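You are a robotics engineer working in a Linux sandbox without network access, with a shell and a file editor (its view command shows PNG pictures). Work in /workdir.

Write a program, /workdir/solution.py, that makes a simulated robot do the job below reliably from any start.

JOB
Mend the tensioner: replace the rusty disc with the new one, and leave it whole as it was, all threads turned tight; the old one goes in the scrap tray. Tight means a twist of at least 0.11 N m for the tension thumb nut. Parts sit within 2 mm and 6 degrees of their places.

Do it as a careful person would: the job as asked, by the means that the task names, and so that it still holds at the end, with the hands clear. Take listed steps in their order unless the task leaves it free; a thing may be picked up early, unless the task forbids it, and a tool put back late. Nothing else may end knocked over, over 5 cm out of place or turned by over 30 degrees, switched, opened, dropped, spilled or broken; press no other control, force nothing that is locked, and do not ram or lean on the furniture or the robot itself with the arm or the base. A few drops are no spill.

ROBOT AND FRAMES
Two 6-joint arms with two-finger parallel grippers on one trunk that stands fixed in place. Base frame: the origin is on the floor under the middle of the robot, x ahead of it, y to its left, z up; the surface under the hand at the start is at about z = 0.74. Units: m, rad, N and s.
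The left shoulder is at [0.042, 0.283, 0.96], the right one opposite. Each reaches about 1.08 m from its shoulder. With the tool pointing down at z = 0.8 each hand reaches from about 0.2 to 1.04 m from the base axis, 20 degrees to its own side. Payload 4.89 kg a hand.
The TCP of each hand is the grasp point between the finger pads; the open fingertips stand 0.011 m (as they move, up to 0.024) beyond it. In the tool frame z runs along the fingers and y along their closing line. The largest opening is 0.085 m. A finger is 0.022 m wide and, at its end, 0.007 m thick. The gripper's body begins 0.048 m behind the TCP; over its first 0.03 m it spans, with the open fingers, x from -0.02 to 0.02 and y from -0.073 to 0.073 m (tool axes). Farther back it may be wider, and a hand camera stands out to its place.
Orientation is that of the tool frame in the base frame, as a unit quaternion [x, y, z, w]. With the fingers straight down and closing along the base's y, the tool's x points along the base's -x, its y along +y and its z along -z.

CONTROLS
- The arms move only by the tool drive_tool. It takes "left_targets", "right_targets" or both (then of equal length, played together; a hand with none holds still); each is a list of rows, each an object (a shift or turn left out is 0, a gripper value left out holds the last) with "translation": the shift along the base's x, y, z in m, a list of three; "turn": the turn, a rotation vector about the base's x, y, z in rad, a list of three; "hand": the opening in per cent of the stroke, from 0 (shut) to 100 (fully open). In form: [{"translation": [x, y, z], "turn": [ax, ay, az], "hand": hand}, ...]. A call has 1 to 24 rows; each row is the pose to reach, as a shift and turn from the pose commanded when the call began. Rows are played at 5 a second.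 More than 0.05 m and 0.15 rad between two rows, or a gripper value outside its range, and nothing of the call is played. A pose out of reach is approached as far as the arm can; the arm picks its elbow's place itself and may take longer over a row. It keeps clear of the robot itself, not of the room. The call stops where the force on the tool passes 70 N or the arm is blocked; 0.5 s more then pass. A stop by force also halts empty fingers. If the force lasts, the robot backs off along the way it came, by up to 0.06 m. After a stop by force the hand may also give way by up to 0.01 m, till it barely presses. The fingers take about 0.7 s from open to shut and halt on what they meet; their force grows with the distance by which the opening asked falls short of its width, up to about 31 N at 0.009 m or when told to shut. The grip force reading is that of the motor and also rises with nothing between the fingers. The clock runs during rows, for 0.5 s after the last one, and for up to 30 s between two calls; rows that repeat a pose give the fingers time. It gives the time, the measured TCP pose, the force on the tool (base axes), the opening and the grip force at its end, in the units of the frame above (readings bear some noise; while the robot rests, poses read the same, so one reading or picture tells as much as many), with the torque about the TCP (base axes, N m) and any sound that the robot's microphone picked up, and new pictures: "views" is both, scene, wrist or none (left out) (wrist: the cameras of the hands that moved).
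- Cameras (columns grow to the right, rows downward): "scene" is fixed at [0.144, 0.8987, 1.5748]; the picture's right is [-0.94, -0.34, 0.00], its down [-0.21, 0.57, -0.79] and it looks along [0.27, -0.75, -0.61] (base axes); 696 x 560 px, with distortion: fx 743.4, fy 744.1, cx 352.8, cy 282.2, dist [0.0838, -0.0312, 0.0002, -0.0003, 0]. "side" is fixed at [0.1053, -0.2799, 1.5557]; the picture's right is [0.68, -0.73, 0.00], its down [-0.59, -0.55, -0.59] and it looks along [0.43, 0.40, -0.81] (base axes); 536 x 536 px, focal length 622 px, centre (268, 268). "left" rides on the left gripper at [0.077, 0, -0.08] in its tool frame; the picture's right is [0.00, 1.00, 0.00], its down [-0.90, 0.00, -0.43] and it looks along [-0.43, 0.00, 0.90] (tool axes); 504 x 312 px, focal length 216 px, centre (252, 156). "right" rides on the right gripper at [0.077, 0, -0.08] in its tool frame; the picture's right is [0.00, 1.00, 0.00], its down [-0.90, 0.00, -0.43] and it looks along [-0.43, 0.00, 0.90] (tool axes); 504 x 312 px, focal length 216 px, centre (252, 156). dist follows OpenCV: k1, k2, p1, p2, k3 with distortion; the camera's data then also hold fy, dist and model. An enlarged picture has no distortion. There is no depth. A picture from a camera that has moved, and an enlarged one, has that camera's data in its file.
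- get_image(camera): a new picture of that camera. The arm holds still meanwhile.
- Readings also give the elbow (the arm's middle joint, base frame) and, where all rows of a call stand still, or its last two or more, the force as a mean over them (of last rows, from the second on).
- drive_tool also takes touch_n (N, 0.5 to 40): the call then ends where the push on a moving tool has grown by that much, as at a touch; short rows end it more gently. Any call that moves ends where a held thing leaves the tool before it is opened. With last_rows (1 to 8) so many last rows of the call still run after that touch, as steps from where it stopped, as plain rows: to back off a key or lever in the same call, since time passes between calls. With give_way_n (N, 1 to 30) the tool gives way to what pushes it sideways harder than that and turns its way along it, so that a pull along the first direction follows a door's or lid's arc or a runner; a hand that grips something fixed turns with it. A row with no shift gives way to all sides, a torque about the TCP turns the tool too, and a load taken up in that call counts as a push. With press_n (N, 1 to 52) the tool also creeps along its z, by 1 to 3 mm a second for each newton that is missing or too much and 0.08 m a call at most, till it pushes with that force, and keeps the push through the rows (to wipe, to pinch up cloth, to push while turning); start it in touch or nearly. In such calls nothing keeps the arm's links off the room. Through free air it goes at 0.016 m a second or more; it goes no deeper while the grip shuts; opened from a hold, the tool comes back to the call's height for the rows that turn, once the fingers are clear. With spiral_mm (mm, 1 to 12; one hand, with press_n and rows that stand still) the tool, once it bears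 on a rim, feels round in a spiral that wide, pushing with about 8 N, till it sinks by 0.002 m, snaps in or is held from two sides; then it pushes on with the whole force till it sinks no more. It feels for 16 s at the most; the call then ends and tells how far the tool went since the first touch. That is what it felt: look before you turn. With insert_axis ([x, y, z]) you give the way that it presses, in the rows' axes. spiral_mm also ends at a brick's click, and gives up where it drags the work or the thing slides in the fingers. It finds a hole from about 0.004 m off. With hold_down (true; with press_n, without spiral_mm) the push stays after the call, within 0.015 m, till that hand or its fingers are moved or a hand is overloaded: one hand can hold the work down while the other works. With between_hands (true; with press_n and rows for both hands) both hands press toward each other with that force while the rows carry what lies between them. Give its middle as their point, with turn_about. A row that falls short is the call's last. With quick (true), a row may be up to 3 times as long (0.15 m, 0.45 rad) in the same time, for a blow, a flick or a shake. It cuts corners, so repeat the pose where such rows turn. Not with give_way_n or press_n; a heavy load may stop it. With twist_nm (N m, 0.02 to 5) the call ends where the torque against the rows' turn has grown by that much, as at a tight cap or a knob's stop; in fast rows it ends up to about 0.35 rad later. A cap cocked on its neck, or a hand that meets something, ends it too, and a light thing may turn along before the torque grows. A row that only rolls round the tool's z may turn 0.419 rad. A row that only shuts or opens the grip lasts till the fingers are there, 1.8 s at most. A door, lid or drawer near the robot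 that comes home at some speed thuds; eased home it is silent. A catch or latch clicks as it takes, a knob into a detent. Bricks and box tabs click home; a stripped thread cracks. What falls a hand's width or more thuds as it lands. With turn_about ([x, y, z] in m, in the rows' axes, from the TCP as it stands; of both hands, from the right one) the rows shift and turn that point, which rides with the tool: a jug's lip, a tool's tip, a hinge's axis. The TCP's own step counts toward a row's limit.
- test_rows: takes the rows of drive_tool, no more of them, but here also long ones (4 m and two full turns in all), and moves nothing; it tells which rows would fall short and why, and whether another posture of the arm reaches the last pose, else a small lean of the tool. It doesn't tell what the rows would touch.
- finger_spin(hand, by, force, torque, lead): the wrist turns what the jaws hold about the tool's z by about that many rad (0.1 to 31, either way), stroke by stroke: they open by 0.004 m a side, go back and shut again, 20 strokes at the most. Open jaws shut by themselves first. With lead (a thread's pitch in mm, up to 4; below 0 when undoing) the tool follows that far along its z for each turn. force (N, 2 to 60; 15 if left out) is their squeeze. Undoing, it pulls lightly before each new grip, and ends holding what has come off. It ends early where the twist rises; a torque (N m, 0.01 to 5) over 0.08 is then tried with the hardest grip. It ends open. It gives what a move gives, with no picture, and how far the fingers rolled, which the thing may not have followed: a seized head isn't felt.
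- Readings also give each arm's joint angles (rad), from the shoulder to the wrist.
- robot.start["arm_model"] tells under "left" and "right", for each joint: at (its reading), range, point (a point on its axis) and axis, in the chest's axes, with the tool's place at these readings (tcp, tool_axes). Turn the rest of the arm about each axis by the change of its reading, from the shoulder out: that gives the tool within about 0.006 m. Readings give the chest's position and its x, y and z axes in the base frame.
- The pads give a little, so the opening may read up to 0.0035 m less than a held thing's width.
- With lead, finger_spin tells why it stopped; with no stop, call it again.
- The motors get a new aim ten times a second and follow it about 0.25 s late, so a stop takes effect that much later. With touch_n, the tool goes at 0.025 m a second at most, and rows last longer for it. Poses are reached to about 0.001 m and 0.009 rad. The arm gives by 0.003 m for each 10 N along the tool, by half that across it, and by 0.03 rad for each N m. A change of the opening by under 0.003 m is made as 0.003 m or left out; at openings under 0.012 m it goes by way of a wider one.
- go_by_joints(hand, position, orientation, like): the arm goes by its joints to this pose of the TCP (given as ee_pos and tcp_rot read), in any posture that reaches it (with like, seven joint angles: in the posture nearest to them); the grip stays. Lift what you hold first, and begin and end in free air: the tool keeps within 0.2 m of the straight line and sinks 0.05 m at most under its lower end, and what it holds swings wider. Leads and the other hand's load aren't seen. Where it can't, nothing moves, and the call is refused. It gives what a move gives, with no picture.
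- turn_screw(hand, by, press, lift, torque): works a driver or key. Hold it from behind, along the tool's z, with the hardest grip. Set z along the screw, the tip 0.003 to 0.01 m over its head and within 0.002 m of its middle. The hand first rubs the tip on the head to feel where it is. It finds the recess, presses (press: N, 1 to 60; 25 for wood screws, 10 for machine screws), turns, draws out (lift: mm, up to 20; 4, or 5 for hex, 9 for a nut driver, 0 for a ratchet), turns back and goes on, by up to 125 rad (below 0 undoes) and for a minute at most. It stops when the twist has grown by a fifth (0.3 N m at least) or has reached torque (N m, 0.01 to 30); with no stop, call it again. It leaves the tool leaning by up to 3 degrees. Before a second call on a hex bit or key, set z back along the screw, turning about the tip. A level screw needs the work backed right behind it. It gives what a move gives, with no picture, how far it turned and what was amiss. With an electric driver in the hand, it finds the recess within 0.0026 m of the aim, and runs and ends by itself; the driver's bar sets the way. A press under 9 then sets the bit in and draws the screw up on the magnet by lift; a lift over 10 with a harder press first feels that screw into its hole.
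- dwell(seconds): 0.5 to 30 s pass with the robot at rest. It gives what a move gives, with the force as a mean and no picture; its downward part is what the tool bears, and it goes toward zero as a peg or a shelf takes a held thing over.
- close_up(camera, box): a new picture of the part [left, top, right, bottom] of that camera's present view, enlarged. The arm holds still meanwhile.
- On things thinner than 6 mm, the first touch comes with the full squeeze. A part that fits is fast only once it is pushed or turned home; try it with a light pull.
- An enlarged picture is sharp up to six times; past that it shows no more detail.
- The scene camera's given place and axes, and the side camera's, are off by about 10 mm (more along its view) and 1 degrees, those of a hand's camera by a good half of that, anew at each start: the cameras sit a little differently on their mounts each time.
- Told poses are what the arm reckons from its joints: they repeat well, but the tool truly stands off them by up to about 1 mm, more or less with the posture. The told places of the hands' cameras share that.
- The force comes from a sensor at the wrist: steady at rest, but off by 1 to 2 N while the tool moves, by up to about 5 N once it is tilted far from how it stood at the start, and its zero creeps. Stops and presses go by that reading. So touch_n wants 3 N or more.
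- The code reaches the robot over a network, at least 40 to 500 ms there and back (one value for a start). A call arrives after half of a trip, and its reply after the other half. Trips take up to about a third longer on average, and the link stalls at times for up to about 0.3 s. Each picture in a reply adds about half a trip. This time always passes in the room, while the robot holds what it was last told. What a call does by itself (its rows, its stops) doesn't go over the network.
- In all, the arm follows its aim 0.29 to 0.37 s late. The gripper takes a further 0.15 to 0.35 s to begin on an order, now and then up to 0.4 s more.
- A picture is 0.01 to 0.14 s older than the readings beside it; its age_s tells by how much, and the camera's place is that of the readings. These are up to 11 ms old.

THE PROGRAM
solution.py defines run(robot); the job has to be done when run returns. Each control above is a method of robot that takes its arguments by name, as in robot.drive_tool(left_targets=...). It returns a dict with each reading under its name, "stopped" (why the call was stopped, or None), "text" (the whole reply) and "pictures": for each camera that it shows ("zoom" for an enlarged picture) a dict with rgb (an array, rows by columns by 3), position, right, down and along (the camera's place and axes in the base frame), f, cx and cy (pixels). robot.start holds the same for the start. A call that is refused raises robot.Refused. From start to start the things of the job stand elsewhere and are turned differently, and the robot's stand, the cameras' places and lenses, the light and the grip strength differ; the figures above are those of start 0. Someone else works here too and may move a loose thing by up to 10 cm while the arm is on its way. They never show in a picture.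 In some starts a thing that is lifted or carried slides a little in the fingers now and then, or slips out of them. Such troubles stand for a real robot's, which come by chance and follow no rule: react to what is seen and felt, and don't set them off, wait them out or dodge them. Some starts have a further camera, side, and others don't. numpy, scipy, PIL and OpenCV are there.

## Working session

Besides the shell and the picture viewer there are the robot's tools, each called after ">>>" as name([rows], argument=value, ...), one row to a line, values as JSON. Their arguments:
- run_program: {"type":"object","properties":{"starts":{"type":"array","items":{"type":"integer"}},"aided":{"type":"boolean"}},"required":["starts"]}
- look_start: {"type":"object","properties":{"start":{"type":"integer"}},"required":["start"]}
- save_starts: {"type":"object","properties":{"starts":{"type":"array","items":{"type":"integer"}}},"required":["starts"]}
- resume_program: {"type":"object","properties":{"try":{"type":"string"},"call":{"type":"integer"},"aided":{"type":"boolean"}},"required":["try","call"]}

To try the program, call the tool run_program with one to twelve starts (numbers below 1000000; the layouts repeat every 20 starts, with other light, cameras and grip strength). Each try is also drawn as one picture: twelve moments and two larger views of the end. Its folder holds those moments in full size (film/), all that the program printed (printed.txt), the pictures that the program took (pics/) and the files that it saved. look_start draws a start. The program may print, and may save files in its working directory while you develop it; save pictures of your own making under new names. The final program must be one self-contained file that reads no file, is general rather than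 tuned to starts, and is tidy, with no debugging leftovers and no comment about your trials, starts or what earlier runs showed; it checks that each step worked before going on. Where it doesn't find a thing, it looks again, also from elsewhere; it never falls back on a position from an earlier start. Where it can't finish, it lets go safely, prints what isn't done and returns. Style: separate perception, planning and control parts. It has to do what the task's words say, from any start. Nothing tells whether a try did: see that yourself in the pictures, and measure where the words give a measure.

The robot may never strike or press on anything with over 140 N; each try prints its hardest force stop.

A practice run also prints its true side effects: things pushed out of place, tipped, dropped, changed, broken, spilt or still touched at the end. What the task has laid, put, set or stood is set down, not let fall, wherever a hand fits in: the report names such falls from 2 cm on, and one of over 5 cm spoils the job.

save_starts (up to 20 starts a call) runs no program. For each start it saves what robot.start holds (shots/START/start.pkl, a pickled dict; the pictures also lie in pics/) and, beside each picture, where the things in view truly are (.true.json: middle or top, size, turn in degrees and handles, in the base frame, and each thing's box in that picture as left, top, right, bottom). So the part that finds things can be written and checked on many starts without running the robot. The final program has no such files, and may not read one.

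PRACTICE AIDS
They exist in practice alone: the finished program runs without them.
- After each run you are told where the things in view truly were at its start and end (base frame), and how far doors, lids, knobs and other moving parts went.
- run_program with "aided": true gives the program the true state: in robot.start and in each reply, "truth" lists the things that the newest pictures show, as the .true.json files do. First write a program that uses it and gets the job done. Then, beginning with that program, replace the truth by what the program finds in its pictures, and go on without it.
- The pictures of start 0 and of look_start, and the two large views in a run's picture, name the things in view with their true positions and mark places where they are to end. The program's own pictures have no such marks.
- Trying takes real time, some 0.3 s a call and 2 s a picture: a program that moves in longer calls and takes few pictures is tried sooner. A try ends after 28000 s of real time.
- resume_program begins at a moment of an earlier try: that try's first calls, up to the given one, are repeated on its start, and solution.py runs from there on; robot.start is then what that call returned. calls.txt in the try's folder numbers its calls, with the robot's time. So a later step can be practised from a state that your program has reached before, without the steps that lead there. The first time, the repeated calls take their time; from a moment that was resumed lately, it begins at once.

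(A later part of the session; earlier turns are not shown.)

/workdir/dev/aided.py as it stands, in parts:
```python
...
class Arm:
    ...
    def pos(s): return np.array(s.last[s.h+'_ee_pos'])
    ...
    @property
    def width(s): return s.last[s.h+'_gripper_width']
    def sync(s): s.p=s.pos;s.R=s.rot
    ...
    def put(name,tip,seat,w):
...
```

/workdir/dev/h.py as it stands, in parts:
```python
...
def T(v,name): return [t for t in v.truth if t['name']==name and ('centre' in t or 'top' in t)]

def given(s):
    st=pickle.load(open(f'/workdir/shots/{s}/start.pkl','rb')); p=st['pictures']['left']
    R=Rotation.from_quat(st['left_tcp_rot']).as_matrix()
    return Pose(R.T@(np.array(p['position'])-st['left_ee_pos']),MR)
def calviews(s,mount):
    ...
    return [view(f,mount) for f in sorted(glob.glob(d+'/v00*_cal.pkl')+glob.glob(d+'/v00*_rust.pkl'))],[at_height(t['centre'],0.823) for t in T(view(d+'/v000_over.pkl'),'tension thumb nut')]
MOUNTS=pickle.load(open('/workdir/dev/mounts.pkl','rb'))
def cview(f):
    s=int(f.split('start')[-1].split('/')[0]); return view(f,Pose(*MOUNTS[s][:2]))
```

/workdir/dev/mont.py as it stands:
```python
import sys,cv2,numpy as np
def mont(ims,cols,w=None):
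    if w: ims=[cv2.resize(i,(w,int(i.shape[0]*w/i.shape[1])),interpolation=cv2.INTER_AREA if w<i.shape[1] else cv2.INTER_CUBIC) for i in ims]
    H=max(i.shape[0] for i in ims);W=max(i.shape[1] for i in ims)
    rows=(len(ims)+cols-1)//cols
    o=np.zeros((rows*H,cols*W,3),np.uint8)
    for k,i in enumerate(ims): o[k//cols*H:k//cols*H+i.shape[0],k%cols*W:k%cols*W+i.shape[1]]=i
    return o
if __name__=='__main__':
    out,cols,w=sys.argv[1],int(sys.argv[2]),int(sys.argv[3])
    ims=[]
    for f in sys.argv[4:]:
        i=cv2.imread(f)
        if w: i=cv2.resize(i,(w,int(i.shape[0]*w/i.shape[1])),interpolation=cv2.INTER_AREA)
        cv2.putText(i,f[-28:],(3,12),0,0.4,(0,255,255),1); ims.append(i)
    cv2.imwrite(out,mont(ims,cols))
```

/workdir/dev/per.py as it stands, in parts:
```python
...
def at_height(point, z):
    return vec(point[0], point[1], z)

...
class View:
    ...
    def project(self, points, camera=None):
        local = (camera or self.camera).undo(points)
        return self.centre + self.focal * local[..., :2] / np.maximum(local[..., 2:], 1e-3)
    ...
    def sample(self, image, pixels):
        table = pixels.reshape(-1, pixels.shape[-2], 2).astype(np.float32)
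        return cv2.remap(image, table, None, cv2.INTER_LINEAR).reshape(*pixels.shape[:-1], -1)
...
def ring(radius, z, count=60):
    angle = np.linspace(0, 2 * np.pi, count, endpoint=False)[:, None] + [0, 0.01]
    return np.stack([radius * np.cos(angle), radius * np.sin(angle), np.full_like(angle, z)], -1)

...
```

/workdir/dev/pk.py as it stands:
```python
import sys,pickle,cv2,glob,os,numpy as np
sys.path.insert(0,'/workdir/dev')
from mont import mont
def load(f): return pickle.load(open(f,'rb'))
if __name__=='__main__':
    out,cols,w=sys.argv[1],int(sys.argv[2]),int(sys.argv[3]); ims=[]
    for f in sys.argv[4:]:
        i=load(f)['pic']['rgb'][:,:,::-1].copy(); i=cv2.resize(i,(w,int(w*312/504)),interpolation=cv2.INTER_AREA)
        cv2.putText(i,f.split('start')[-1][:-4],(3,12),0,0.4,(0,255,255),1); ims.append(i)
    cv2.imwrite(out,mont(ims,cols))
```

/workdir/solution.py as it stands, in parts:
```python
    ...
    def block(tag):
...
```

```bash
cd /workdir; cat runs/008_start3/solution.py; cut -c1-230 runs/008_start3/printed.txt | grep -v "tension spring" | head -90; python3 - <<'E'
import pickle
st=pickle.load(open('/workdir/shots/3/start.pkl','rb'))
print(st['arm_model']['left'])
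import numpy as np
for s in range(20):
    st=pickle.load(open(f'/workdir/shots/{s}/start.pkl','rb')); print(s,st['left_ee_pos'],st['left_tcp_rot'],st['right_ee_pos'],st['left_joint angles'][6])
E
```

```text
import sys; sys.path.insert(0,'/workdir/dev')
from aided import *
def run(robot):
    t0=time.time()
    a=Arm(robot,'left'); b=Arm(robot,'right')
    b.go([0.40,-0.50,1.12])
    a.go([0.48,0.05,1.10],DOWN,hold=2); a.look('over')
    S=np.array(a.find('rusty disc')[0]['centre'])*[1,1,0]
    a.go(S+Z(0.87),w=0.036,hold=2); a.go(S+Z(0.806+T),hold=1)
    def roll(by,step=0.41,dz=0,w=None,**kw):
        n=int(np.ceil(abs(by)/step)); ax=-a.R.apply([0,0,1])
        rows=[dict(turn=list(ax*by*k/n),translation=list(ax*dz*k/n)) for k in range(1,n+1)]
        j=a.last['left_joint angles'][6]
        a.last=robot.drive_tool(left_targets=rows,**kw)
        if a.last['stopped'] or 'press_n' in kw: a.sync()
        else: a.R=Rot.from_rotvec(ax*by)*a.R; a.p=a.p+ax*dz
        return a.last['left_joint angles'][6]-j
    J=lambda:a.last['left_joint angles'][6]
    tot=0
    for k in range(9):
        roll(-2.85-J()); a.grip(0); a.held=False
        try: tot+=roll(5.7,dz=0.0009)
        except robot.Refused as e: print(e); tot+=roll(5.7); a.go(a.p+Z(0.0009))
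        a.show(f'undo {tot:.1f}')
        p=a.p.copy()
        a.go(a.p+Z(0.005),step=0.001,touch_n=5,tag='pull')
        if not a.last['stopped']: break
        a.go(p); a.grip(0.036)
    a.inhand('off'); print('real',time.time()-t0)
    a.go(a.p+Z(0.015),hold=2); roll(2.85-J()); 
    a.go(a.p-Z(0.025),step=0.003,touch_n=4,tag='touch'); a.inhand('on')
    tot=0
    for k in range(5):
        tot+=roll(-5.7,press_n=5,twist_nm=0.08); a.show(f'do {tot:.1f}')
        p=a.p.copy()
        if k==0:
            a.go(a.p+Z(0.005),step=0.001,touch_n=8,tag='pull'); a.go(p)
        a.grip(0.036); roll(2.85-J()); a.inhand('on'); a.grip(0); a.held=False
    for k in range(14):
        if J()<-1.8: a.grip(0.036); roll(2.85-J()); a.grip(0); a.held=False
        tot+=roll(-1.0,step=0.1,twist_nm=0.05); a.show(f'do {tot:.1f}')
        if a.last['stopped']: break
    for k in range(5):
        if abs(a.last['left_torque'][2])>0.2: break
        tot+=roll(-0.1,step=0.02,twist_nm=0.05); a.show(f'do {tot:.2f}')
    a.grip(0.036); a.inhand('on')
    a.spin(by=3,lead=1,force=20,torque=0.16)
    a.go(a.p+Z(0.04));a.look('end')
    print('real',time.time()-t0)
grip t 13.1 [0.5653, 0.014, 0.8292] yaw 2.96 F [-0.6, 0.7, 0.2] Tz -0.03 w 0.0256  
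undo 5.7 t 16.7 [0.565, 0.0136, 0.8302] yaw 2.38 F [-0.2, 0.5, 0.6] Tz 0.0 w 0.0256  
pull t 18.3 [0.565, 0.0137, 0.8302] yaw 2.38 F [-1.0, -1.1, -1.5] Tz -0.02 w 0.0252 stopped in row 5 (left hand): the force on the tool changed by as much as was asked; the c 
grip t 25.8 [0.5648, 0.0137, 0.8302] yaw 2.96 F [0.4, -0.7, -0.1] Tz 0.0 w 0.0252  
undo 11.4 t 29.5 [0.5651, 0.0141, 0.8313] yaw 2.38 F [-0.7, 0.3, 0.2] Tz -0.01 w 0.0252  
pull t 31.1 [0.5651, 0.0141, 0.8313] yaw 2.38 F [-0.6, 0.9, -1.7] Tz -0.01 w 0.0252 stopped in row 5 (left hand): the force on the tool changed by as much as was asked; the c 
grip t 38.6 [0.5648, 0.014, 0.8312] yaw 2.97 F [0.4, -0.2, 0.0] Tz -0.02 w 0.0248  
undo 17.1 t 42.2 [0.5648, 0.0143, 0.832] yaw 2.38 F [-1.0, -0.3, 0.1] Tz 0.02 w 0.0248  
pull t 43.8 [0.5648, 0.0143, 0.832] yaw 2.38 F [-0.8, 0.2, -1.8] Tz 0.03 w 0.0248 stopped in row 5 (left hand): the force on the tool changed by as much as was asked; the c 
grip t 51.3 [0.5649, 0.0141, 0.8321] yaw 2.97 F [0.2, -0.2, -0.4] Tz -0.03 w 0.0248  
undo 22.8 t 55.0 [0.565, 0.014, 0.8329] yaw 2.39 F [-0.5, -0.2, 0.0] Tz -0.02 w 0.0248  
pull t 56.6 [0.565, 0.014, 0.8329] yaw 2.39 F [-0.6, 0.5, -1.7] Tz -0.01 w 0.0248 stopped in row 5 (left hand): the force on the tool changed by as much as was asked; the c 
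grip t 64.2 [0.565, 0.014, 0.833] yaw 2.96 F [-0.3, 0.1, -0.2] Tz 0.04 w 0.0252  
undo 28.5 t 67.9 [0.565, 0.0139, 0.8337] yaw 2.38 F [-0.3, -0.4, -0.2] Tz -0.01 w 0.0248  
pull t 69.5 [0.565, 0.0139, 0.8337] yaw 2.38 F [-1.0, 0.1, -0.8] Tz 0.01 w 0.0248 stopped in row 5 (left hand): the force on the tool changed by as much as was asked; the c 
grip t 77.2 [0.565, 0.0139, 0.834] yaw 2.96 F [0.1, 0.9, 0.0] Tz 0.0 w 0.0252  
undo 34.2 t 80.8 [0.5651, 0.014, 0.835] yaw 2.38 F [-0.8, 0.3, 0.1] Tz -0.02 w 0.0252  
pull t 82.5 [0.5651, 0.0141, 0.835] yaw 2.38 F [-1.4, 0.7, -0.9] Tz 0.01 w 0.0252 stopped in row 5 (left hand): the force on the tool changed by as much as was asked; the c 
grip t 90.0 [0.5652, 0.0141, 0.8346] yaw 2.96 F [-0.1, -0.4, 0.2] Tz -0.01 w 0.0252  
undo 39.9 t 93.7 [0.5653, 0.014, 0.8353] yaw 2.38 F [-0.5, -0.1, -0.2] Tz -0.02 w 0.0252  
pull t 95.7 [0.5651, 0.014, 0.8406] yaw 2.38 F [-0.1, -0.2, -0.5] Tz -0.01 w 0.0252  
    inhand off tension thumb nut [-0.1  0.1 13.6] tilt 0 w 0.0252
real 141.29411268234253
touch t 100.9 [0.565, 0.014, 0.8354] yaw 2.38 F [-0.9, 0.0, 0.9] Tz 0.0 w 0.0252 stopped in row 9 (left hand): the force on the tool changed by as much as was asked; the c 
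    inhand on tension thumb nut [-0.   0.  13.4] tilt 0 w 0.0252
do -5.7 t 107.2 [0.565, 0.014, 0.8345] yaw 2.97 F [-1.4, 0.5, 4.4] Tz 0.04 w 0.0252  
pull t 109.4 [0.565, 0.0141, 0.8345] yaw 2.97 F [-0.5, 0.7, -1.6] Tz 0.0 w 0.0252 stopped in row 6 (left hand): the force on the tool changed by as much as was asked; the c 
    inhand on tension thumb nut [-0.1  0.1 13.6] tilt 0 w 0.0359
grip t 117.2 [0.5651, 0.014, 0.8347] yaw 2.38 F [0.1, 0.1, 0.1] Tz 0.02 w 0.0248  
do -11.4 t 121.5 [0.565, 0.0138, 0.8337] yaw 2.96 F [-1.8, 1.4, 6.3] Tz 0.01 w 0.0248  
    inhand on tension thumb nut [ 0.3  0.2 10.8] tilt 0 w 0.0357
grip t 128.6 [0.5648, 0.0144, 0.8309] yaw 2.38 F [-0.6, -0.2, -0.2] Tz 0.0 w 0.0248  
do -17.1 t 133.2 [0.5645, 0.0139, 0.8298] yaw 2.97 F [-1.9, 1.0, 4.4] Tz -0.01 w 0.0248  
    inhand on tension thumb nut [-0.1  0.1  8.6] tilt 0 w 0.0357
grip t 140.6 [0.5651, 0.0141, 0.8276] yaw 2.38 F [-0.1, -0.4, -0.4] Tz -0.02 w 0.0248  
do -22.8 t 145.7 [0.5652, 0.0141, 0.8268] yaw 2.96 F [-1.4, 0.2, 6.6] Tz 0.02 w 0.0248  
    inhand on tension thumb nut [ 0.1 -0.3  6.1] tilt 0 w 0.0357
grip t 152.9 [0.5647, 0.014, 0.8242] yaw 2.39 F [-0.1, 0.5, 0.6] Tz 0.02 w 0.0252  
do -28.5 t 157.1 [0.5649, 0.014, 0.8232] yaw 2.97 F [-1.2, 2.0, 5.1] Tz 0.02 w 0.0252  
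    inhand on release washer [ 0.2 -0.  33. ] tilt 0 w 0.0359
    inhand on tension thumb nut [ 0.3 -0.1  4. ] tilt 0 w 0.0359
grip t 164.3 [0.5648, 0.0142, 0.8211] yaw 2.38 F [-0.2, 0.0, 0.2] Tz 0.04 w 0.0252  
do -29.5 t 167.1 [0.5651, 0.0143, 0.8209] yaw 1.38 F [-0.4, -0.2, 0.0] Tz 0.02 w 0.0252  
do -30.5 t 169.9 [0.5653, 0.0139, 0.8208] yaw 0.39 F [-0.3, -0.9, -0.5] Tz 0.03 w 0.0252  
do -31.5 t 172.8 [0.5652, 0.0136, 0.8206] yaw -0.61 F [-0.1, 0.3, -0.5] Tz 0.02 w 0.0252  
do -32.5 t 175.6 [0.565, 0.0135, 0.8204] yaw -1.61 F [-0.2, -0.1, 0.1] Tz 0.02 w 0.0252  
do -33.5 t 179.4 [0.5648, 0.0137, 0.8204] yaw -2.61 F [-0.3, -0.1, -0.5] Tz -0.02 w 0.0252  
grip t 186.8 [0.5649, 0.014, 0.8209] yaw 2.38 F [0.1, -0.1, -0.2] Tz 0.0 w 0.0252  
do -34.5 t 190.0 [0.5651, 0.0141, 0.8208] yaw 1.38 F [0.8, -0.5, 0.0] Tz -0.01 w 0.0248  
do -35.5 t 194.4 [0.5653, 0.014, 0.8206] yaw 0.38 F [-2.1, 0.8, 2.2] Tz 0.02 w 0.0248  
do -36.5 t 198.7 [0.5653, 0.0138, 0.8205] yaw -0.62 F [-0.4, 0.2, -0.1] Tz 0.03 w 0.0248  
do -37.5 t 202.8 [0.5651, 0.0137, 0.8203] yaw -1.62 F [0.9, -0.3, -4.7] Tz 0.02 w 0.0248  
do -37.7 t 204.4 [0.5651, 0.0137, 0.8203] yaw -1.84 F [-1.5, 0.4, -0.3] Tz -0.05 w 0.0248 stopped in row 3 (left hand): the torque grew by the amount asked; the commanded pose is n 
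do -37.73 t 205.4 [0.5651, 0.0137, 0.8203] yaw -1.85 F [-2.2, -0.2, 1.5] Tz -0.03 w 0.0248 stopped in row 3 (left hand): the torque grew by the amount asked; the commanded pose is n 
do -37.74 t 206.5 [0.5651, 0.0137, 0.8203] yaw -1.86 F [-0.1, 0.3, 0.0] Tz -0.07 w 0.0248 stopped in row 3 (left hand): the torque grew by the amount asked; the commanded pose is n 
do -37.74 t 207.6 [0.5651, 0.0137, 0.8203] yaw -1.87 F [-0.4, 0.7, 0.6] Tz -0.06 w 0.0248 stopped in row 3 (left hand): the torque grew by the amount asked; the commanded pose is n 
do -37.75 t 208.7 [0.5651, 0.0137, 0.8202] yaw -1.87 F [1.3, -0.5, 0.2] Tz -0.06 w 0.0248 stopped in row 3 (left hand): the torque grew by the amount asked; the commanded pose is n 
do -37.76 t 209.8 [0.5651, 0.0137, 0.8203] yaw -1.88 F [1.6, -0.2, 0.2] Tz -0.06 w 0.0248 stopped in row 3 (left hand): the torque grew by the amount asked; the commanded pose is n 
    inhand on release washer [ 0.2 -0.1 31.1] tilt 0 w 0.0367
    inhand on tension thumb nut [ 0.2 -0.2  3.1] tilt 0 w 0.0367
spin t 225.5 [0.565, 0.0139, 0.8191] yaw -2.2 F [-0.7, -0.1, -0.1] Tz 0.02 w 0.0376 the twist at the wrist rose to the torque asked for ['fingers rolled: 0.122', 'strokes: 2']
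real 367.77701568603516
{'at': [0.07767, 0.11798, 0.0, 1.59244, 1.7106, 1.57062, 0.07784], 'range': [[-2.96706, 2.96706], [-1.65806, 1.95477], [0.0, 0.0], [0.03491, 2.86234], [-1.15192, 4.76475], [-2.96706, 2.96706], [-3.05433, 3.05433]], 'point': [[0.06, 0.42, 0.0], [0.0493, 0.2824, 0.0], [0.0493, 0.2824, 0.0], [0.1093, 0.4091, 0.422], [0.4963, 0.379, 0.3675], [0.4865, 0.2524, 0.3675], [0.5862, 0.2446, 0.2676]], 'axis': [[0.0, 0.0, -1.0], [0.0775, 0.997, 0.0], [0.0, 0.0, 0.0], [0.0775, 0.997, 0.0], [-0.0775, -0.997, 0.0], [0.997, -0.0775, 0.0004], [-0.0003, 0.0002, 1.0]], 'slides': [False, False, False, False, False, False, False], 'tcp': [0.5863, 0.2446, 0.1255], 'tool_axes': [[-1.0, -0.0001, -0.0003], [-0.0001, 1.0, -0.0002], [0.0003, -0.0002, -1.0]]}
0 [0.5134, 0.2253, 1.0388] [0.0, 1.0, 0.0, -0.001] [0.5342, -0.1697, 1.0974] 0.131
1 [0.6869, 0.3325, 1.0227] [0.001, 1.0, 0.0, -0.001] [0.6544, -0.2315, 1.0692] -0.075
2 [0.6744, 0.4072, 1.0517] [0.003, 1.0, 0.001, -0.002] [0.6461, -0.2398, 1.0702] -0.204
3 [0.5863, 0.2445, 1.0855] [0.0, 1.0, 0.0, 0.0] [0.6496, -0.3183, 1.0461] 0.079
4 [0.6378, 0.2729, 1.1066] [0.0, 1.0, 0.0, 0.0] [0.6327, -0.235, 1.0362] 0.023
5 [0.5054, 0.2427, 1.0875] [0.0, 1.0, -0.001, 0.0] [0.5234, -0.1992, 1.1074] 0.096
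6 [0.5038, 0.2466, 1.0876] [-0.001, 1.0, 0.0, 0.0] [0.5807, -0.2748, 1.0421] 0.089
7 [0.6318, 0.2067, 1.0155] [0.001, 1.0, 0.001, 0.0] [0.5844, -0.2632, 1.0619] 0.134
8 [0.5958, 0.3549, 1.0405] [0.0, 1.0, -0.001, 0.0] [0.523, -0.2021, 1.117] -0.131
9 [0.5893, 0.3484, 1.0865] [0.0, 1.0, 0.001, 0.0] [0.6802, -0.2274, 1.0266] -0.119
10 [0.514, 0.3053, 1.0649] [0.0, 1.0, 0.0, 0.0] [0.6607, -0.2575, 1.0294] -0.042
11 [0.5998, 0.2992, 1.1083] [0.0, 1.0, 0.0, 0.0] [0.5321, -0.1763, 1.0125] -0.024
12 [0.6111, 0.343, 1.0964] [0.0, 1.0, 0.0, 0.0] [0.5626, -0.1993, 1.0599] -0.105
13 [0.6449, 0.362, 1.0671] [0.001, 1.0, 0.0, 0.0] [0.5348, -0.1675, 1.0598] -0.133
14 [0.601, 0.2837, 1.1105] [-0.001, 1.0, -0.001, 0.001] [0.5727, -0.2273, 1.0491] 0.007
15 [0.6268, 0.3514, 1.1005] [0.0, 1.0, -0.001, 0.0] [0.5569, -0.0644, 1.0759] -0.117
16 [0.5396, 0.3495, 1.029] [0.0, 1.0, 0.0, 0.0] [0.5444, -0.133, 1.0246] -0.134
17 [0.5073, 0.2391, 1.1163] [0.0, 1.0, 0.0, -0.001] [0.5306, -0.1834, 1.0159] 0.103
18 [0.5849, 0.2488, 1.0588] [0.0, 1.0, 0.0, 0.0] [0.5279, -0.1882, 1.0768] 0.07
19 [0.657, 0.2453, 1.0516] [0.0, 1.0, 0.0, 0.0] [0.6691, -0.2335, 1.0397] 0.066
```

```bash
cd /workdir; cat runs/*/printed.txt | grep -o "stopped in row.*" | sed 's/row [0-9]*/row N/' | awk '{print length($0), $0}' | sort -rn | cut -d' ' -f2- | uniq | head -8 | cut -c1-500; grep -h -i "heard\|sound\|left the tool\|slid" runs/*/printed.txt | cut -c1-400 | head; python3 - <<'E'
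import json,glob
for s in range(20):
    th={}
    for f in glob.glob(f'/workdir/shots/{s}/pics/*.true.json'):
        for t in json.load(open(f))['things']:
            if t['name'] in('rusty disc','peg block','scrap tray','leaflet'): th[t['name']+('2' if t['name']=='leaflet' and t['centre'][1]<-0.3 else '')]=(t.get('centre',t.get('top'))[:2],t['yaw'])
    print(s,*[f"{k[:7]} {v[0]} {v[1]:.0f} |" for k,v in sorted(th.items()) if k!='leaflet2'])
E
```

```text
stopped in row N (left hand): the force on the tool changed by as much as was asked; the commanded pose now lies on the row's line, as far along as the tool got ["stopped in row 12 (left hand): the force on the tool changed by as much as was asked; the commanded pose now lies on the row's line, as far along as the tool got"]
stopped in row N (left hand): the force on the tool changed by as much as was asked; the commanded pose now lies on the row's line, as far along as the tool got ["stopped in row 11 (left hand): the force on the tool changed by as much as was asked; the commanded pose now lies on the row's line, as far along as the tool got"]
stopped in row N (left hand): the force on the tool changed by as much as was asked; the commanded pose now lies on the row's line, as far along as the tool got ["stopped in row 10 (left hand): the force on the tool changed by as much as was asked; the commanded pose now lies on the row's line, as far along as the tool got"]
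stopped in row N (left hand): the force on the tool changed by as much as was asked; the commanded pose now lies on the row's line, as far along as the tool got ["stopped in row 9 (left hand): the force on the tool changed by as much as was asked; the commanded pose now lies on the row's line, as far along as the tool got"]
stopped in row N (left hand): the force on the tool changed by as much as was asked; the commanded pose now lies on the row's line, as far along as the tool got ["stopped in row 7 (left hand): the force on the tool changed by as much as was asked; the commanded pose now lies on the row's line, as far along as the tool got"]
stopped in row N (left hand): it sank and bears again, or is held from two sides; the comm ['the left tool went since the first touch: [-0.0004, -0.0001, -0.0341]']
stopped in row N (left hand): it sank and bears again, or is held from two sides; the comm ['the left tool went since the first touch: [-0.0015, -0.0005, 0.0]']
stopped in row N (left hand): the force on the tool changed by as much ['stops so far: 3, the hardest at 81 N']
0 peg blo [0.496, 0.164] -110 | rusty d [0.565, 0.014] -90 | scrap t [0.442, -0.093] 179 |
1 leaflet [0.852, -0.112] -90 | rusty d [0.565, 0.014] -90 | scrap t [0.448, -0.09] -83 |
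2 rusty d [0.565, 0.064] -90 | scrap t [0.599, -0.136] -129 |
3 rusty d [0.565, 0.014] -90 | scrap t [0.536, -0.223] -75 |
4 rusty d [0.565, 0.064] -90 | scrap t [0.448, -0.032] -77 |
5 peg blo [0.457, 0.232] -116 | rusty d [0.565, 0.064] -90 | scrap t [0.554, -0.149] -55 |
6 rusty d [0.565, 0.064] -90 | scrap t [0.471, -0.16] -57 |
7 peg blo [0.559, 0.182] -94 | rusty d [0.565, 0.014] -90 | scrap t [0.596, -0.182] -77 |
8 peg blo [0.556, 0.249] -102 | rusty d [0.565, 0.064] -90 | scrap t [0.596, -0.167] -82 |
9 leaflet [0.799, -0.059] -76 | rusty d [0.565, 0.064] -90 | scrap t [0.542, -0.161] -86 |
10 leaflet [0.793, -0.108] -91 | rusty d [0.565, 0.064] -90 | scrap t [0.42, -0.026] 36 |
11 rusty d [0.565, 0.064] -90 | scrap t [0.532, -0.155] 132 |
12 rusty d [0.565, 0.064] -90 | scrap t [0.533, -0.125] -114 |
13 rusty d [0.615, 0.114] -90 | scrap t [0.539, -0.092] -103 |
14 rusty d [0.565, 0.064] -90 | scrap t [0.445, -0.099] -82 |
15 rusty d [0.665, 0.164] -90 | scrap t [0.733, 0.02] 76 |
16 rusty d [0.565, 0.114] -90 | scrap t [0.509, -0.082] -104 |
17 rusty d [0.615, 0.114] -90 | scrap t [0.593, -0.103] -85 |
18 rusty d [0.565, 0.064] -90 | scrap t [0.455, -0.132] -103 |
19 leaflet [0.833, -0.088] -86 | peg blo [0.503, 0.194] -122 | rusty d [0.565, 0.014] -90 | scrap t [0.65, -0.015] -86 |
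```

```bash
cd /workdir; ls runs/010_start3/pics | head -30; head -12 runs/010_start3/calls.txt; df -h . | tail -1; du -sh runs; cat > /tmp/a.py <<'E'
import sys,time; sys.path.insert(0,'/workdir/dev')
from h import *
# colours
for s in range(1,11):
    d=glob.glob(f'/workdir/runs/0[01][07]_start{s}')[0]
    v=cview(glob.glob(d+'/v*_rust.pkl')[0]); P=MOUNTS[s][2]
    out=[]
    for p in P:
        for z in (0.7773,0.7837,0.788):
            r=ring(0.015 if z<0.785 else 0.012,z,72)[:,0]; d0=(v.camera.pos-p)[:2]; d0/=np.linalg.norm(d0)
            r=r[r[:,:2]@d0>0.7*np.linalg.norm(r[0,:2])]+at_height(p,0)
            l=np.median(v.sample(v.lab,v.project(r)),0); out.append(np.r_[l[0],l[1:]/(l[0]+16)].round(2))
    print(s,*out,np.median(v.lab.reshape(-1,3),0).round(1))
for f in sorted(glob.glob('runs/007*/v*_tray*.pkl')+glob.glob('runs/010*/v000_over.pkl')):
    v=cview(f); t=T(v,'scrap tray')[0]['top']
    o=[]
    for r in (0.010,0.03):
        l=np.median(v.sample(v.lab,v.project(ring(r,0.002)[:,0]+t)),0); o.append(np.r_[l[0],l[1:]/(l[0]+16)].round(2))
    print(v.name,*o)
E
python3 /tmp/a.py
```

```text
000_left.json
000_left.png
000_right.json
000_right.png
000_scene.json
000_scene.png
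000_side.json
000_side.png
003_left.json
003_left.png
004_zoom.json
004_zoom.png
007_zoom.json
007_zoom.png
010_zoom.json
010_zoom.png
012_zoom.json
012_zoom.png
015_zoom.json
015_zoom.png
017_zoom.json
017_zoom.png
020_zoom.json
020_zoom.png
022_zoom.json
022_zoom.png
025_zoom.json
025_zoom.png
029_zoom.json
029_zoom.png
1 2.4 s drive_tool
2 4.8 s drive_tool
3 5.0 s get_image
4 5.1 s close_up
5 7.4 s drive_tool
6 7.6 s close_up
7 10.9 s drive_tool
8 11.0 s close_up
9 12.9 s drive_tool
10 13.0 s close_up
11 18.1 s drive_tool
12 18.2 s close_up
/dev/vda        252G  1.8G   80G   3% /
298M	runs
1 [14.55  0.23  0.28] [46.12 -0.06  0.  ] [28.44  0.03  0.62] [38.69 -0.07  0.05] [34.09 -0.06  0.01] [30.85  0.02  0.61] [41.  -2.8 -0.5]
2 [16.37  0.24  0.35] [44.41 -0.05  0.09] [26.36  0.06  0.66] [42.4  -0.06  0.13] [37.51 -0.06  0.11] [28.06  0.07  0.66] [40.8 -2.5  1.6]
3 [20.05  0.26  0.35] [47.25 -0.04  0.08] [31.91  0.06  0.66] [40.26 -0.05  0.09] [38.51 -0.04  0.04] [35.11  0.07  0.64] [44.1 -2.   1.2]
4 [16.13  0.2   0.26] [44.61 -0.04  0.  ] [26.68  0.05  0.63] [39.76 -0.04  0.05] [33.96 -0.04  0.03] [27.36  0.05  0.63] [41.7 -1.3  2.5]
5 [16.82  0.24  0.33] [42.54 -0.06  0.06] [27.97  0.05  0.65] [41.09 -0.06  0.1 ] [37.05 -0.06  0.07] [28.89  0.06  0.64] [39.3 -2.5  0.5]
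6 [19.83  0.22  0.25] [49.04 -0.05 -0.05] [35.29  0.02  0.62] [44.37 -0.06 -0.01] [41.42 -0.06 -0.03] [34.44  0.02  0.62] [46.3 -2.2 -2. ]
7 [17.13  0.23  0.31] [48.38 -0.06  0.03] [30.99  0.03  0.63] [34.73 -0.06  0.05] [33.57 -0.07  0.03] [29.24  0.02  0.62] [42.3 -2.5 -0.3]
8 [19.69  0.18  0.22] [49.32 -0.07 -0.07] [30.98 -0.02  0.58] [47.39 -0.08 -0.02] [42.66 -0.07 -0.04] [31.27 -0.02  0.57] [43.8 -3.  -2.8]
9 [24.33  0.23  0.32] [57.46 -0.07  0.04] [41.22  0.03  0.63] [54.19 -0.07  0.07] [48.51 -0.07  0.04] [38.29  0.03  0.63] [48.6 -3.2  1.2]
10 [20.31  0.26  0.27] [49.88 -0.02 -0.03] [31.98  0.07  0.61] [48.38 -0.02  0.02] [42.8  -0.02 -0.  ] [33.94  0.07  0.62] [45.2 -0.6 -2.6]
1/v033_tray [33.04  0.77  0.42] [29.68  0.73  0.4 ]
1/v035_trayfull [23.89  0.26  0.31] [26.93  0.75  0.41]
2/v033_tray [29.73  0.78  0.48] [25.66  0.76  0.47]
2/v035_trayfull [23.99  0.3   0.39] [28.41  0.77  0.49]
10/v000_over [31.83  0.87  0.49] [29.78  0.82  0.45]
3/v000_over [24.53  0.88  0.57] [22.27  0.81  0.52]
4/v000_over [31.91  0.83  0.48] [29.87  0.76  0.43]
5/v000_over [22.63  0.87  0.56] [20.48  0.78  0.49]
6/v000_over [20.65  0.87  0.48] [18.42  0.75  0.41]
7/v000_over [22.75  0.85  0.52] [20.63  0.79  0.48]
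8/v000_over [25.26  0.82  0.45] [22.47  0.76  0.41]
9/v000_over [31.14  0.86  0.53] [27.66  0.73  0.45]
```

```bash
cd /workdir && cat > dev/prog.py <<'E'
"""Mend the tensioner: swap its rusty disc for the new one.

The left arm takes the faulty post apart, parks the sound parts on the peg block, lays the
rusty disc in the scrap tray, rebuilds the post with the new disc and tightens the thumb nut.
All places come from the hand camera, whose mounting is first calibrated on the two nuts.

Lengths are in metres unless marked mm. Heights refer to a bench top at TABLE_Z; the arm
feels the real level and makes up for the difference.
"""

import itertools
from dataclasses import dataclass

import cv2
import numpy as np
from scipy.optimize import least_squares
from scipy.spatial.transform import Rotation

# ======================================================================================
# What the things look like
# ======================================================================================

TABLE_Z = 0.74
POST_GAP = 0.068
STUD_TOP = 0.8155
NUT_TOP = 0.823
PITCH = 0.001
TIGHT_TWIST = 0.18
NUT_PROFILE = ((11.8, 0), (13, -1.2), (13, -12.8), (11.8, -14))  # radius, height in mm

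BLOCK_SIZE = np.array([0.1396, 0.0917])
BLOCK_TOP = 0.7508
BOSS_RADIUS = 0.008
BOSS_TOP = 0.762
PIN_TOP = 0.770
PEGS = np.array([(-45, -24, 0), (0, 24, 0), (0, -24, 0), (45, 24, 0), (45, -24, 0)]) / 1000
NO_PEG = np.array([-45, 24, 0]) / 1000

TRAY_SIZE = np.array([0.110, 0.085])
TRAY_FLOOR = 0.744


@dataclass(frozen=True)
class Part:
    """A ring-shaped part, standing the way it does on the post."""

    name: str
    diameter: float
    seat: float  # height of its underside on the post
    ledge: float  # height down to which the fingertips can go beside it on the post
    edges: tuple  # circles seen on it in the hand: radius and height in mm, visible side


DOME_EDGES = ((4.1, 4.6, "all"), (15, 2.7, "both"), (15, 0, "near"))
NUT = Part("thumb nut", 0.026, 0.809, 0.800, ((4.05, 14, "all"), (13, 12.8, "far"), (13, 1, "near")))
SPRING = Part("spring", 0.016, 0.791, 0.7924, ((3.6, 18, "all"), (8, 18, "both"), (8, 0, "near")))
WASHER = Part("washer", 0.024, 0.785, 0.7858, ((4.13, 6, "all"), (12, 6, "both"), (12, 0.9, "near")))
UPPER_DISC = Part("upper disc", 0.030, 0.7805, 0.7800, ((4.13, 4.5, "all"), (15, 4.5, "both"), (15, 1.9, "near")))
RUSTY_DISC = Part("rusty disc", 0.030, 0.776, 0.768, ((4.1, 4.6, "all"), (15, 2.4, "far"), (15, 0, "near")))
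NEW_DISC = Part("new disc", 0.030, 0.776, 0.768, DOME_EDGES)


class Unfinished(Exception):
    """The job cannot go on."""


class Dropped(Exception):
    """The part has left the fingers."""


# ======================================================================================
# Geometry
# ======================================================================================


def vec(x=0.0, y=0.0, z=0.0):
    return np.array([x, y, z], float)


def at_height(point, z):
    return vec(point[0], point[1], z)


def turn(x=0.0, y=0.0, z=0.0):
    """The matrix of a rotation vector."""
    return Rotation.from_rotvec([x, y, z]).as_matrix()


def rotvec(matrix):
    return Rotation.from_matrix(matrix).as_rotvec()


def distance(a, b):
    """Level distance between two points."""
    return np.linalg.norm((a - b)[:2])


UPRIGHT = np.eye(3)
DOWN = turn(y=np.pi)


@dataclass
class Pose:
    pos: np.ndarray
    rot: np.ndarray

    def apply(self, points):
        return points @ self.rot.T + self.pos

    def undo(self, points):
        return (points - self.pos) @ self.rot

    def then(self, inner):
        return Pose(self.apply(inner.pos), self.rot @ inner.rot)

    def inverse(self):
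        return Pose(-self.pos @ self.rot, self.rot.T)


# Outlines are arrays of strokes: a point on an edge and a second one a little way along it.


def ring(radius, z, count=60):
    angle = np.linspace(0, 2 * np.pi, count, endpoint=False)[:, None] + [0, 0.01]
    return np.stack([radius * np.cos(angle), radius * np.sin(angle), np.full_like(angle, z)], -1)


def rectangle(size, z, count=24):
    run = np.linspace(-0.46, 0.46, count)[:, None] + [0, 0.001]
    side = np.full_like(run, 0.5)
    edges = ((run, -side), (side, run), (-run, side), (-side, -run))
    return np.concatenate([np.stack([a * size[0], b * size[1], np.full_like(run, z)], -1) for a, b in edges])


def lathe(profile):
    return np.concatenate([ring(radius / 1000, z / 1000) for radius, z in profile])


def grid(half, step):
    ticks = np.arange(-half, half + step / 2, step)
    return np.array(list(itertools.product(ticks, ticks, [0.0])))


# ======================================================================================
# Perception: pictures and edge fitting
# ======================================================================================


class View:
    """A picture of the hand camera with the poses from which it was taken."""

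    def __init__(self, picture, tool, mount):
        self.tool = tool
        self.camera = tool.then(mount)
        self.size = np.array(picture["rgb"].shape[1::-1])
        self.focal = picture["f"]
        self.centre = np.array([picture["cx"], picture["cy"]]) - 0.5
        self.lab = cv2.cvtColor(picture["rgb"].astype(np.float32) / 255, cv2.COLOR_RGB2Lab)
        soft = cv2.GaussianBlur(self.lab * np.float32([1, 2, 2]), (0, 0), 0.9)
        self.gradient = [cv2.Sobel(soft, -1, dx, 1 - dx, scale=0.125) for dx in (1, 0)]

    def project(self, points, mount=None):
        local = (self.tool.then(mount) if mount else self.camera).undo(points)
        return self.centre + self.focal * local[..., :2] / np.maximum(local[..., 2:], 1e-3)

    def inside(self, pixels, margin=1):
        return np.all((pixels >= margin) & (pixels <= self.size - 1 - margin), axis=-1)

    def colour(self, points):
        return sample(self.lab, self.project(points))

    def change(self, pixels, normals):
        """The colour's rate of change across edges."""
        return sum(sample(slope, pixels) * normals[..., k, None] for k, slope in enumerate(self.gradient))


class TopDown:
    """A view redrawn as a map of one level plane."""

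    def __init__(self, view, z, step=0.001, centre=vec(0.58, 0.05), half=0.45):
        self.step = step
        self.origin = at_height(centre, z) - vec(half, half)
        cells = np.arange(int(2 * half / step))
        pixels = view.project(self.point(np.stack(np.meshgrid(cells, cells), -1)))
        self.lab = sample(view.lab, pixels)
        self.seen = view.inside(pixels)

    def point(self, cells):
        return self.origin + np.insert(np.multiply(cells, self.step), 2, 0.0, axis=-1)

    def blobs(self, mask, narrowest):
        """Yield the middle, side lengths and heading of each patch, with its holes filled."""
        mask = cv2.morphologyEx((mask & self.seen).astype(np.uint8), cv2.MORPH_CLOSE, self.brush(0.003))
        for hole in cv2.findContours(mask, cv2.RETR_LIST, cv2.CHAIN_APPROX_SIMPLE)[0]:
            if cv2.contourArea(hole) * self.step**2 < 0.011**2:
                cv2.fillPoly(mask, [hole], 1)
        mask = cv2.morphologyEx(mask, cv2.MORPH_OPEN, self.brush(narrowest))
        for contour in cv2.findContours(mask, cv2.RETR_EXTERNAL, cv2.CHAIN_APPROX_SIMPLE)[0]:
            middle, sides, angle = cv2.minAreaRect(contour)
            yield self.point(middle), np.sort(sides)[::-1] * self.step, np.radians(angle + 90 * (sides[0] < sides[1]))

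    def brush(self, diameter):
        return cv2.getStructuringElement(cv2.MORPH_ELLIPSE, (int(diameter / self.step) | 1,) * 2)


def sample(image, pixels):
    table = pixels.reshape(-1, pixels.shape[-2], 2).astype(np.float32)
    return cv2.remap(image, table, None, cv2.INTER_LINEAR).reshape(*pixels.shape[:-1], -1)


def tint(lab):
    """Redness and yellowness, independent of the brightness."""
    return np.moveaxis(lab[..., 1:] / (lab[..., :1] + 16), -1, 0)


def is_wood(lab):
    red, yellow = tint(lab)
    return (yellow > 0.16) & (red > -0.02) & (red < 0.9 * yellow)


def is_rust(lab):
    red, yellow = tint(lab)
    return (red > 0.11) & (red < 0.5) & (yellow > 0.14) & (yellow < 2.3 * red)


def is_brass(lab):
    red, yellow = tint(lab)
    return (yellow > 0.35) & (red < 0.25 * yellow)


def is_red(lab):
    red, yellow = tint(lab)
    return (red > 0.45) & (red > 1.15 * yellow)


def normals_of(pixels):
    along = pixels[..., 1, :] - pixels[..., 0, :]
    return along[..., ::-1] * [1, -1] / np.linalg.norm(along, axis=-1, keepdims=True)


def silhouette(view, strokes, pose):
    """The strokes of a convex thing that lie on its outline in the view."""
    pixels = view.project(pose.apply(strokes[:, 0])).astype(np.float32)
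    hull = cv2.convexHull(pixels)
    return strokes[[cv2.pointPolygonTest(hull, pixel, True) < 0.05 for pixel in pixels.tolist()]]


def sweep(view, strokes, shifts, dark=False):
    """The score and the shift that lays the strokes best on edges (of a dark thing)."""
    change = view.change(view.project(strokes[:, 0] + shifts[:, None]), normals_of(view.project(strokes)))
    strength = np.maximum(-change[..., 0], 0) if dark else np.linalg.norm(change, axis=-1)
    score = np.mean(strength / (strength + 2.5), axis=1)
    return score.max(), shifts[score.argmax()]


def snap(view, pixels, reach):
    """For each stroke: the nearest strong edge across it, its normal and its weight."""
    normals = normals_of(pixels)
    steps = np.arange(-reach, reach + 0.25, 0.5)
    line = pixels[:, :1] + steps[:, None] * normals[:, None]
    strength = np.linalg.norm(view.change(line, normals[:, None]), axis=-1)
    inner = strength[:, 1:-1]
    peak = (inner >= strength[:, :-2]) & (inner > strength[:, 2:])
    best = np.argmax(peak * np.sqrt(inner) * (1 - 0.6 * np.abs(steps[1:-1]) / reach), axis=1) + 1
    before, top, after = (strength[np.arange(len(best)), best + k] for k in (-1, 0, 1))
    shift = steps[best] + np.clip(0.25 * (after - before) / np.maximum(2 * top - before - after, 1e-6), -0.5, 0.5)
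    weight = peak.any(axis=1) * view.inside(pixels[:, 0], reach) * top**2 / (top**2 + 1.5**2)
    return pixels[:, 0] + shift[:, None] * normals, normals, weight


def fit_edges(views, model, guess, spread, reaches=(4, 3, 2.5, 2)):
    """Fit model(params), the strokes' pixels in each view, to the edges near them.

    Returns the parameters and the share of the strokes that found an edge.
    """
    guess, spread = np.array(guess, float), np.array(spread, float)
    params = guess.copy()
    for reach in reaches:
        found = [snap(view, pixels, reach) for view, pixels in zip(views, model(params))]
        edges, normals, weight = map(np.concatenate, zip(*found))

        def misfit(trial):
            return np.sum((np.concatenate(model(trial))[:, 0] - edges) * normals, axis=1)

        slope = np.stack([misfit(params + step / 1000) - misfit(params) for step in np.diag(spread)], 1) * 1000
        for _ in range(5):
            error = misfit(params)
            pull = slope.T * weight / (1 + (4 * error / reach) ** 2) / 0.6**2
            params -= spread * np.linalg.solve(pull @ slope + np.eye(len(guess)), pull @ error + (params - guess) / spread)
    return params, np.mean(weight * (np.abs(misfit(params)) < 1.2))


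# ======================================================================================
# Perception: the things of the job
# ======================================================================================


def find_nut_pair(view):
    """Rough tops of two dark knobs, a post gap apart and with brass under them, or None."""
    top = TopDown(view, NUT_TOP - 0.005)
    light = cv2.GaussianBlur(top.lab[..., 0], (0, 0), 1.0) / np.percentile(view.lab[..., 0], 70)
    knobs = []
    for darkness in (0.45, 0.6, 0.75):
        for middle, sides, _ in top.blobs(light < darkness, 0.018):
            if np.all(sides < [0.05, 0.036]) and all(distance(middle, knob) > 0.012 for knob in knobs):
                knobs.append(at_height(middle, NUT_TOP))

    def brass_under(knob):
        _, yellow = tint(view.colour(at_height(knob, WASHER.seat + 0.004) + grid(0.016, 0.001)))
        return np.percentile(yellow, 95) - np.median(tint(view.lab)[1])

    pairs = [pair for pair in itertools.combinations(knobs, 2) if abs(distance(*pair) - POST_GAP) < 0.012]
    score, pair = max(((min(map(brass_under, pair)), pair) for pair in pairs), key=lambda item: item[0], default=(0, None))
    return np.array(pair) if score > 0.15 else None


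def spot_nut(view, guess):
    """Where the top of a nut seems to be, searching round a guess and along the line of sight."""
    strokes = silhouette(view, lathe(NUT_PROFILE), Pose(guess, UPRIGHT)) + guess
    ray = (view.camera.pos - guess) / (view.camera.pos - guess)[2]
    shifts = grid(0.022, 0.0008)
    trials = [(*sweep(view, strokes + ray * rise, shifts, dark=True), rise) for rise in np.arange(-0.024, 0.025, 0.004)]
    _, shift, rise = max(trials, key=lambda trial: trial[0])
    return guess + shift + ray * rise


def calibrate(views, mount, nuts):
    """Solve for the camera's mount and both nuts' tops at once; also returns the fit's quality."""

    def unpack(params):
        return Pose(mount.pos + params[:3], turn(*params[3:6]) @ mount.rot), np.insert(params[6:].reshape(2, 2), 2, NUT_TOP, axis=1)

    def centre_misfit(params):
        trial, tops = unpack(params)
        errors = [view.project(tops + middle, trial) - seen for view, seen in zip(views, centres)]
        return np.r_[np.ravel(errors) / 2, (params - guess) / spread]

    def model(params):
        trial, tops = unpack(params)
        return [view.project(np.concatenate([a + tops[0], b + tops[1]]), trial) for view, (a, b) in zip(views, outlines)]

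    guess = np.r_[np.zeros(6), nuts[:, :2].ravel()]
    spread = np.repeat([0.01, 0.015, 0.02], [3, 3, 4])
    middle = vec(z=-0.007)
    for view in views:
        view.camera = view.tool.then(mount)
    centres = [view.project(np.array([spot_nut(view, nut) for nut in nuts]) + middle) for view in views]
    rough = least_squares(centre_misfit, guess, loss="soft_l1", x_scale=spread).x
    outlines = [[silhouette(view, lathe(NUT_PROFILE), Pose(nut, UPRIGHT)) for nut in nuts] for view in views]
    params, quality = fit_edges(views, model, rough, spread, (6, 5, 4, 3, 2.5))
    return (*unpack(params), quality)


def rust_share(view, post):
    """How much of the lower disc's rim on a post is rust brown."""
    rim = ring(RUSTY_DISC.diameter / 2, 0.0013)[:, 0]
    toward = at_height(view.camera.pos - post, 0)
    facing = rim @ toward > 0.7 * np.linalg.norm(toward) * RUSTY_DISC.diameter / 2
    return is_rust(view.colour(rim[facing] + at_height(post, RUSTY_DISC.seat))).mean()


def find_tray(view):
    """The middle of the scrap tray's floor, or None."""
    top = TopDown(view, 0.758, 0.0015)
    for middle, sides, _ in top.blobs(is_red(top.lab), 0.004):
        if np.all(np.abs(sides - TRAY_SIZE) < 0.016):
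            return at_height(middle, TRAY_FLOOR)
    return None


def rusty_disc_in_tray(view, tray):
    top = TopDown(view, TRAY_FLOOR + 0.003, centre=tray, half=0.055)
    return any(np.all(np.abs(sides - RUSTY_DISC.diameter) < 0.007) for _, sides, _ in top.blobs(is_rust(top.lab), 0.016))


def find_block(view):
    """The rough pose of the peg block, or None."""
    top = TopDown(view, BLOCK_TOP, 0.0015)
    for middle, sides, heading in top.blobs(is_wood(top.lab), 0.004):
        if np.all(np.abs(sides - BLOCK_SIZE) < 0.014):
            ways = [Pose(at_height(middle, 0), turn(z=yaw)) for yaw in (heading, heading + np.pi)]
            return min(ways, key=lambda way: unevenness(view, at_height(way.apply(NO_PEG), BOSS_TOP)))
    return None


def unevenness(view, point):
    patch = view.project(point + grid(0.011, 0.0007))
    return np.mean([np.linalg.norm(sample(slope, patch), axis=-1) for slope in view.gradient])


def fit_block(view, block, free_pegs):
    """Refine the block's pose on its outline and bare bosses; also returns the fit's quality."""
    bosses = [ring(BOSS_RADIUS, BOSS_TOP, 24) + PEGS[peg] for peg in free_pegs]
    strokes = np.concatenate([rectangle(BLOCK_SIZE, BLOCK_TOP), *bosses])

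    def pose(params):
        return Pose(block.pos + params[:3], turn(z=params[3]) @ block.rot)

    params, quality = fit_edges([view], lambda p: [view.project(pose(p).apply(strokes))], np.zeros(4), [0.002, 0.002, 0.0007, 0.03])
    return pose(params), quality


def steel_share(view, block, peg):
    """How much of a disc's face over a peg is not wood."""
    return 1 - is_wood(view.colour(block.apply(ring(0.0115, BOSS_TOP + 0.003)[:, 0] + PEGS[peg]))).mean()


def held_strokes(part):
    """The part's edges that the hand camera sees between the fingers."""
    arcs = []
    for radius, z, side in part.edges:
        circle = ring(radius / 1000, z / 1000, 40 if side == "all" else 72)
        x, y = circle[:, 0, :2].T / (radius / 1000)
        free = np.abs(y) < 0.85
        arcs.append(circle if side == "all" else circle[free & {"near": x < 0, "far": x > 0, "both": True}[side]])
    return np.concatenate(arcs)


def measure_held(view, part, depth):
    """The pose of the held part's underside in the tool frame, and the fit's quality."""
    strokes = held_strokes(part)

    def pose(params):
        return Pose(np.array(params[:3]), turn(y=params[3]) @ DOWN)

    across = view.tool.rot[:, 0]
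    shifts = np.arange(-0.014, 0.014, 0.0002)[:, None] * across
    trials = []
    for z, tilt in itertools.product(depth + np.arange(-0.012, 0.009, 0.002), np.radians(np.arange(-24, 25, 4))):
        score, shift = sweep(view, view.tool.then(pose([0, 0, z, tilt])).apply(strokes), shifts)
        trials.append((score, [shift @ across, 0, z, tilt]))
    params, quality = fit_edges(
        [view], lambda p: [view.project(view.tool.then(pose(p)).apply(strokes))], max(trials)[1], [0.002, 0.001, 0.002, 0.05], (3, 2.5, 2, 2)
    )
    return pose(params), quality


# ======================================================================================
# Planning
# ======================================================================================

FINGERTIP = 0.0232  # reach of the fingertips beyond the tool point, round a part
FINGERTIP_NARROW = 0.0239
JAW_PLAY = 0.009
TRAVEL_Z = 0.87
PEG_HOVER_Z = 0.84
RIGHT_REST = vec(0.40, -0.50, 1.12)
LOOKOUTS = [vec(0.48, 0.05, 1.10), vec(0.60, 0.05, 1.10), vec(0.52, 0.25, 1.08), vec(0.50, -0.12, 1.08), vec(0.40, 0.10, 1.10)]
NUDGES = np.array([(0, 0, 0), (0, 0, 0), (1, 0, 0), (-1, 0, 0), (0, 1, 0), (0, -1, 0)]) / 1000


def pointing_down(yaw):
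    return turn(z=yaw) @ DOWN


def calibration_poses(middle):
    """Two rounds of tool poses over the tensioner; the last one shows the discs' rims."""
    far = [Pose(at_height(middle, 0.96), pointing_down(yaw)) for yaw in (0, -1.3, 1.3)]
    near = [Pose(at_height(middle, 0.875), pointing_down(yaw)) for yaw in (1.3, -1.3)]
    return far, near + [Pose(at_height(middle, TRAVEL_Z) - vec(0.04), DOWN)]


def overhead(point):
    """The tool's place that puts the camera over a point, clear of a held part."""
    return at_height(point, 0.89) + vec(0.03)


def lookouts_near(point):
    """Places to look from for a thing last seen at a point, the nearest first."""
    return [at_height(point, 0.96) + vec(x) for x in (-0.03, 0.07)] + LOOKOUTS


def peg_yaw(block):
    """The tool's yaw that closes the jaws diagonally to the rows of pegs."""
    return np.arctan2(block.rot[1, 0], block.rot[0, 0]) % (np.pi / 2) - np.pi / 4


def grip_depth(part, on_post):
    """How far beyond the tool point the part's underside is to lie when gripped."""
    clear_below = part.seat - part.ledge if on_post or part is SPRING else 0.003
    return FINGERTIP - min(clear_below, 0.003)


def tool_for(grip, point, yaw):
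    """The tool pose that holds the part upright with its underside at a point."""
    return Pose(point, turn(z=yaw)).then(grip.inverse())


def lowest_underside(part, grip):
    """How low the held part can go on the post before it is seated or the fingertips land."""
    return max(part.seat, part.ledge + FINGERTIP - grip.pos[2])


# ======================================================================================
# Control
# ======================================================================================

WRIST_LIMIT = 2.85


class Arm:
    """One arm with its gripper and camera."""

    def __init__(self, robot, side):
        self.robot, self.side = robot, side
        self.reply = robot.start
        self.level = 0.0
        self.aim = self.pose
        self.held_width = None
        self.lens = robot.start["pictures"][side]
        self.told_mount = self.mount = self.pose.inverse().then(self.camera_pose(self.lens))

    def reading(self, name):
        return self.reply[f"{self.side}_{name}"]

    @property
    def pose(self):
        return Pose(np.array(self.reading("ee_pos")) - vec(z=self.level), Rotation.from_quat(self.reading("tcp_rot")).as_matrix())

    @property
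    def width(self):
        return self.reading("gripper_width")

    @property
    def wrist(self):
        return self.reading("joint angles")[-1]

    def raise_level(self, rise):
        """Take in that the bench, and so the camera, stands higher than was assumed."""
        self.level += rise
        self.aim = Pose(self.aim.pos - vec(z=rise), self.aim.rot)
        self.mount = Pose(self.mount.pos - vec(z=rise), self.mount.rot)

    @staticmethod
    def camera_pose(picture):
        axes = np.transpose([picture["right"], picture["down"], picture["along"]])
        return Pose(np.array(picture["position"]), Rotation.from_matrix(axes).as_matrix())

    def look(self, points=None, margin=0.0):
        """A picture of the whole field, or enlarged to some points and a margin round them."""
        size = np.array(self.lens["rgb"].shape[1::-1])
        middle, half = size / 2, size / 2
        if points is not None:
            local = self.pose.then(self.mount).undo(np.atleast_2d(points))
            scale = self.lens["f"] / local[:, 2:]
            pixels = local[:, :2] * scale + [self.lens["cx"], self.lens["cy"]]
            low, high = (pixels - margin * scale).min(axis=0), (pixels + margin * scale).max(axis=0)
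            half = half * np.clip(np.max((high - low) / size), 1 / 6, 1)
            middle = np.clip((low + high) / 2, half, size - half)
        reply = self.robot.close_up(camera=self.side, box=np.r_[middle - half, middle + half].astype(int).tolist())
        self.reply = {**self.reply, **reply}
        picture = reply["pictures"]["zoom"]
        return View(picture, Pose(self.pose.pos, self.camera_pose(picture).rot @ self.told_mount.rot.T), self.mount)

    def drive(self, rows, **options):
        self.reply = self.robot.drive_tool(**{f"{self.side}_targets": rows}, **options)
        return self.reply["stopped"]

    def check_hold(self):
        if self.held_width and self.width < self.held_width - 0.004:
            self.held_width = None
            raise Dropped

    def move(self, pos, rot=None, opening=None, step=0.04, touch=None):
        """Go in a straight line. With touch (N), returns whether a contact ended the move."""
        rot = self.aim.rot if rot is None else rot
        shift, spin = pos - self.aim.pos, rotvec(rot @ self.aim.rot.T)
        count = int(max(np.linalg.norm(shift) / step, np.linalg.norm(spin) / 0.14)) + 1
        if count > 22:
            halfway = self.aim.pos + shift / 2, turn(*spin / 2) @ self.aim.rot
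            return self.move(*halfway, opening, step, touch) or self.move(pos, rot, opening, step, touch)
        shares = [k / count for k in range(1, count + 1)] + ([] if touch else [1])
        jaws = {} if opening is None else {"hand": self.percent(opening)}
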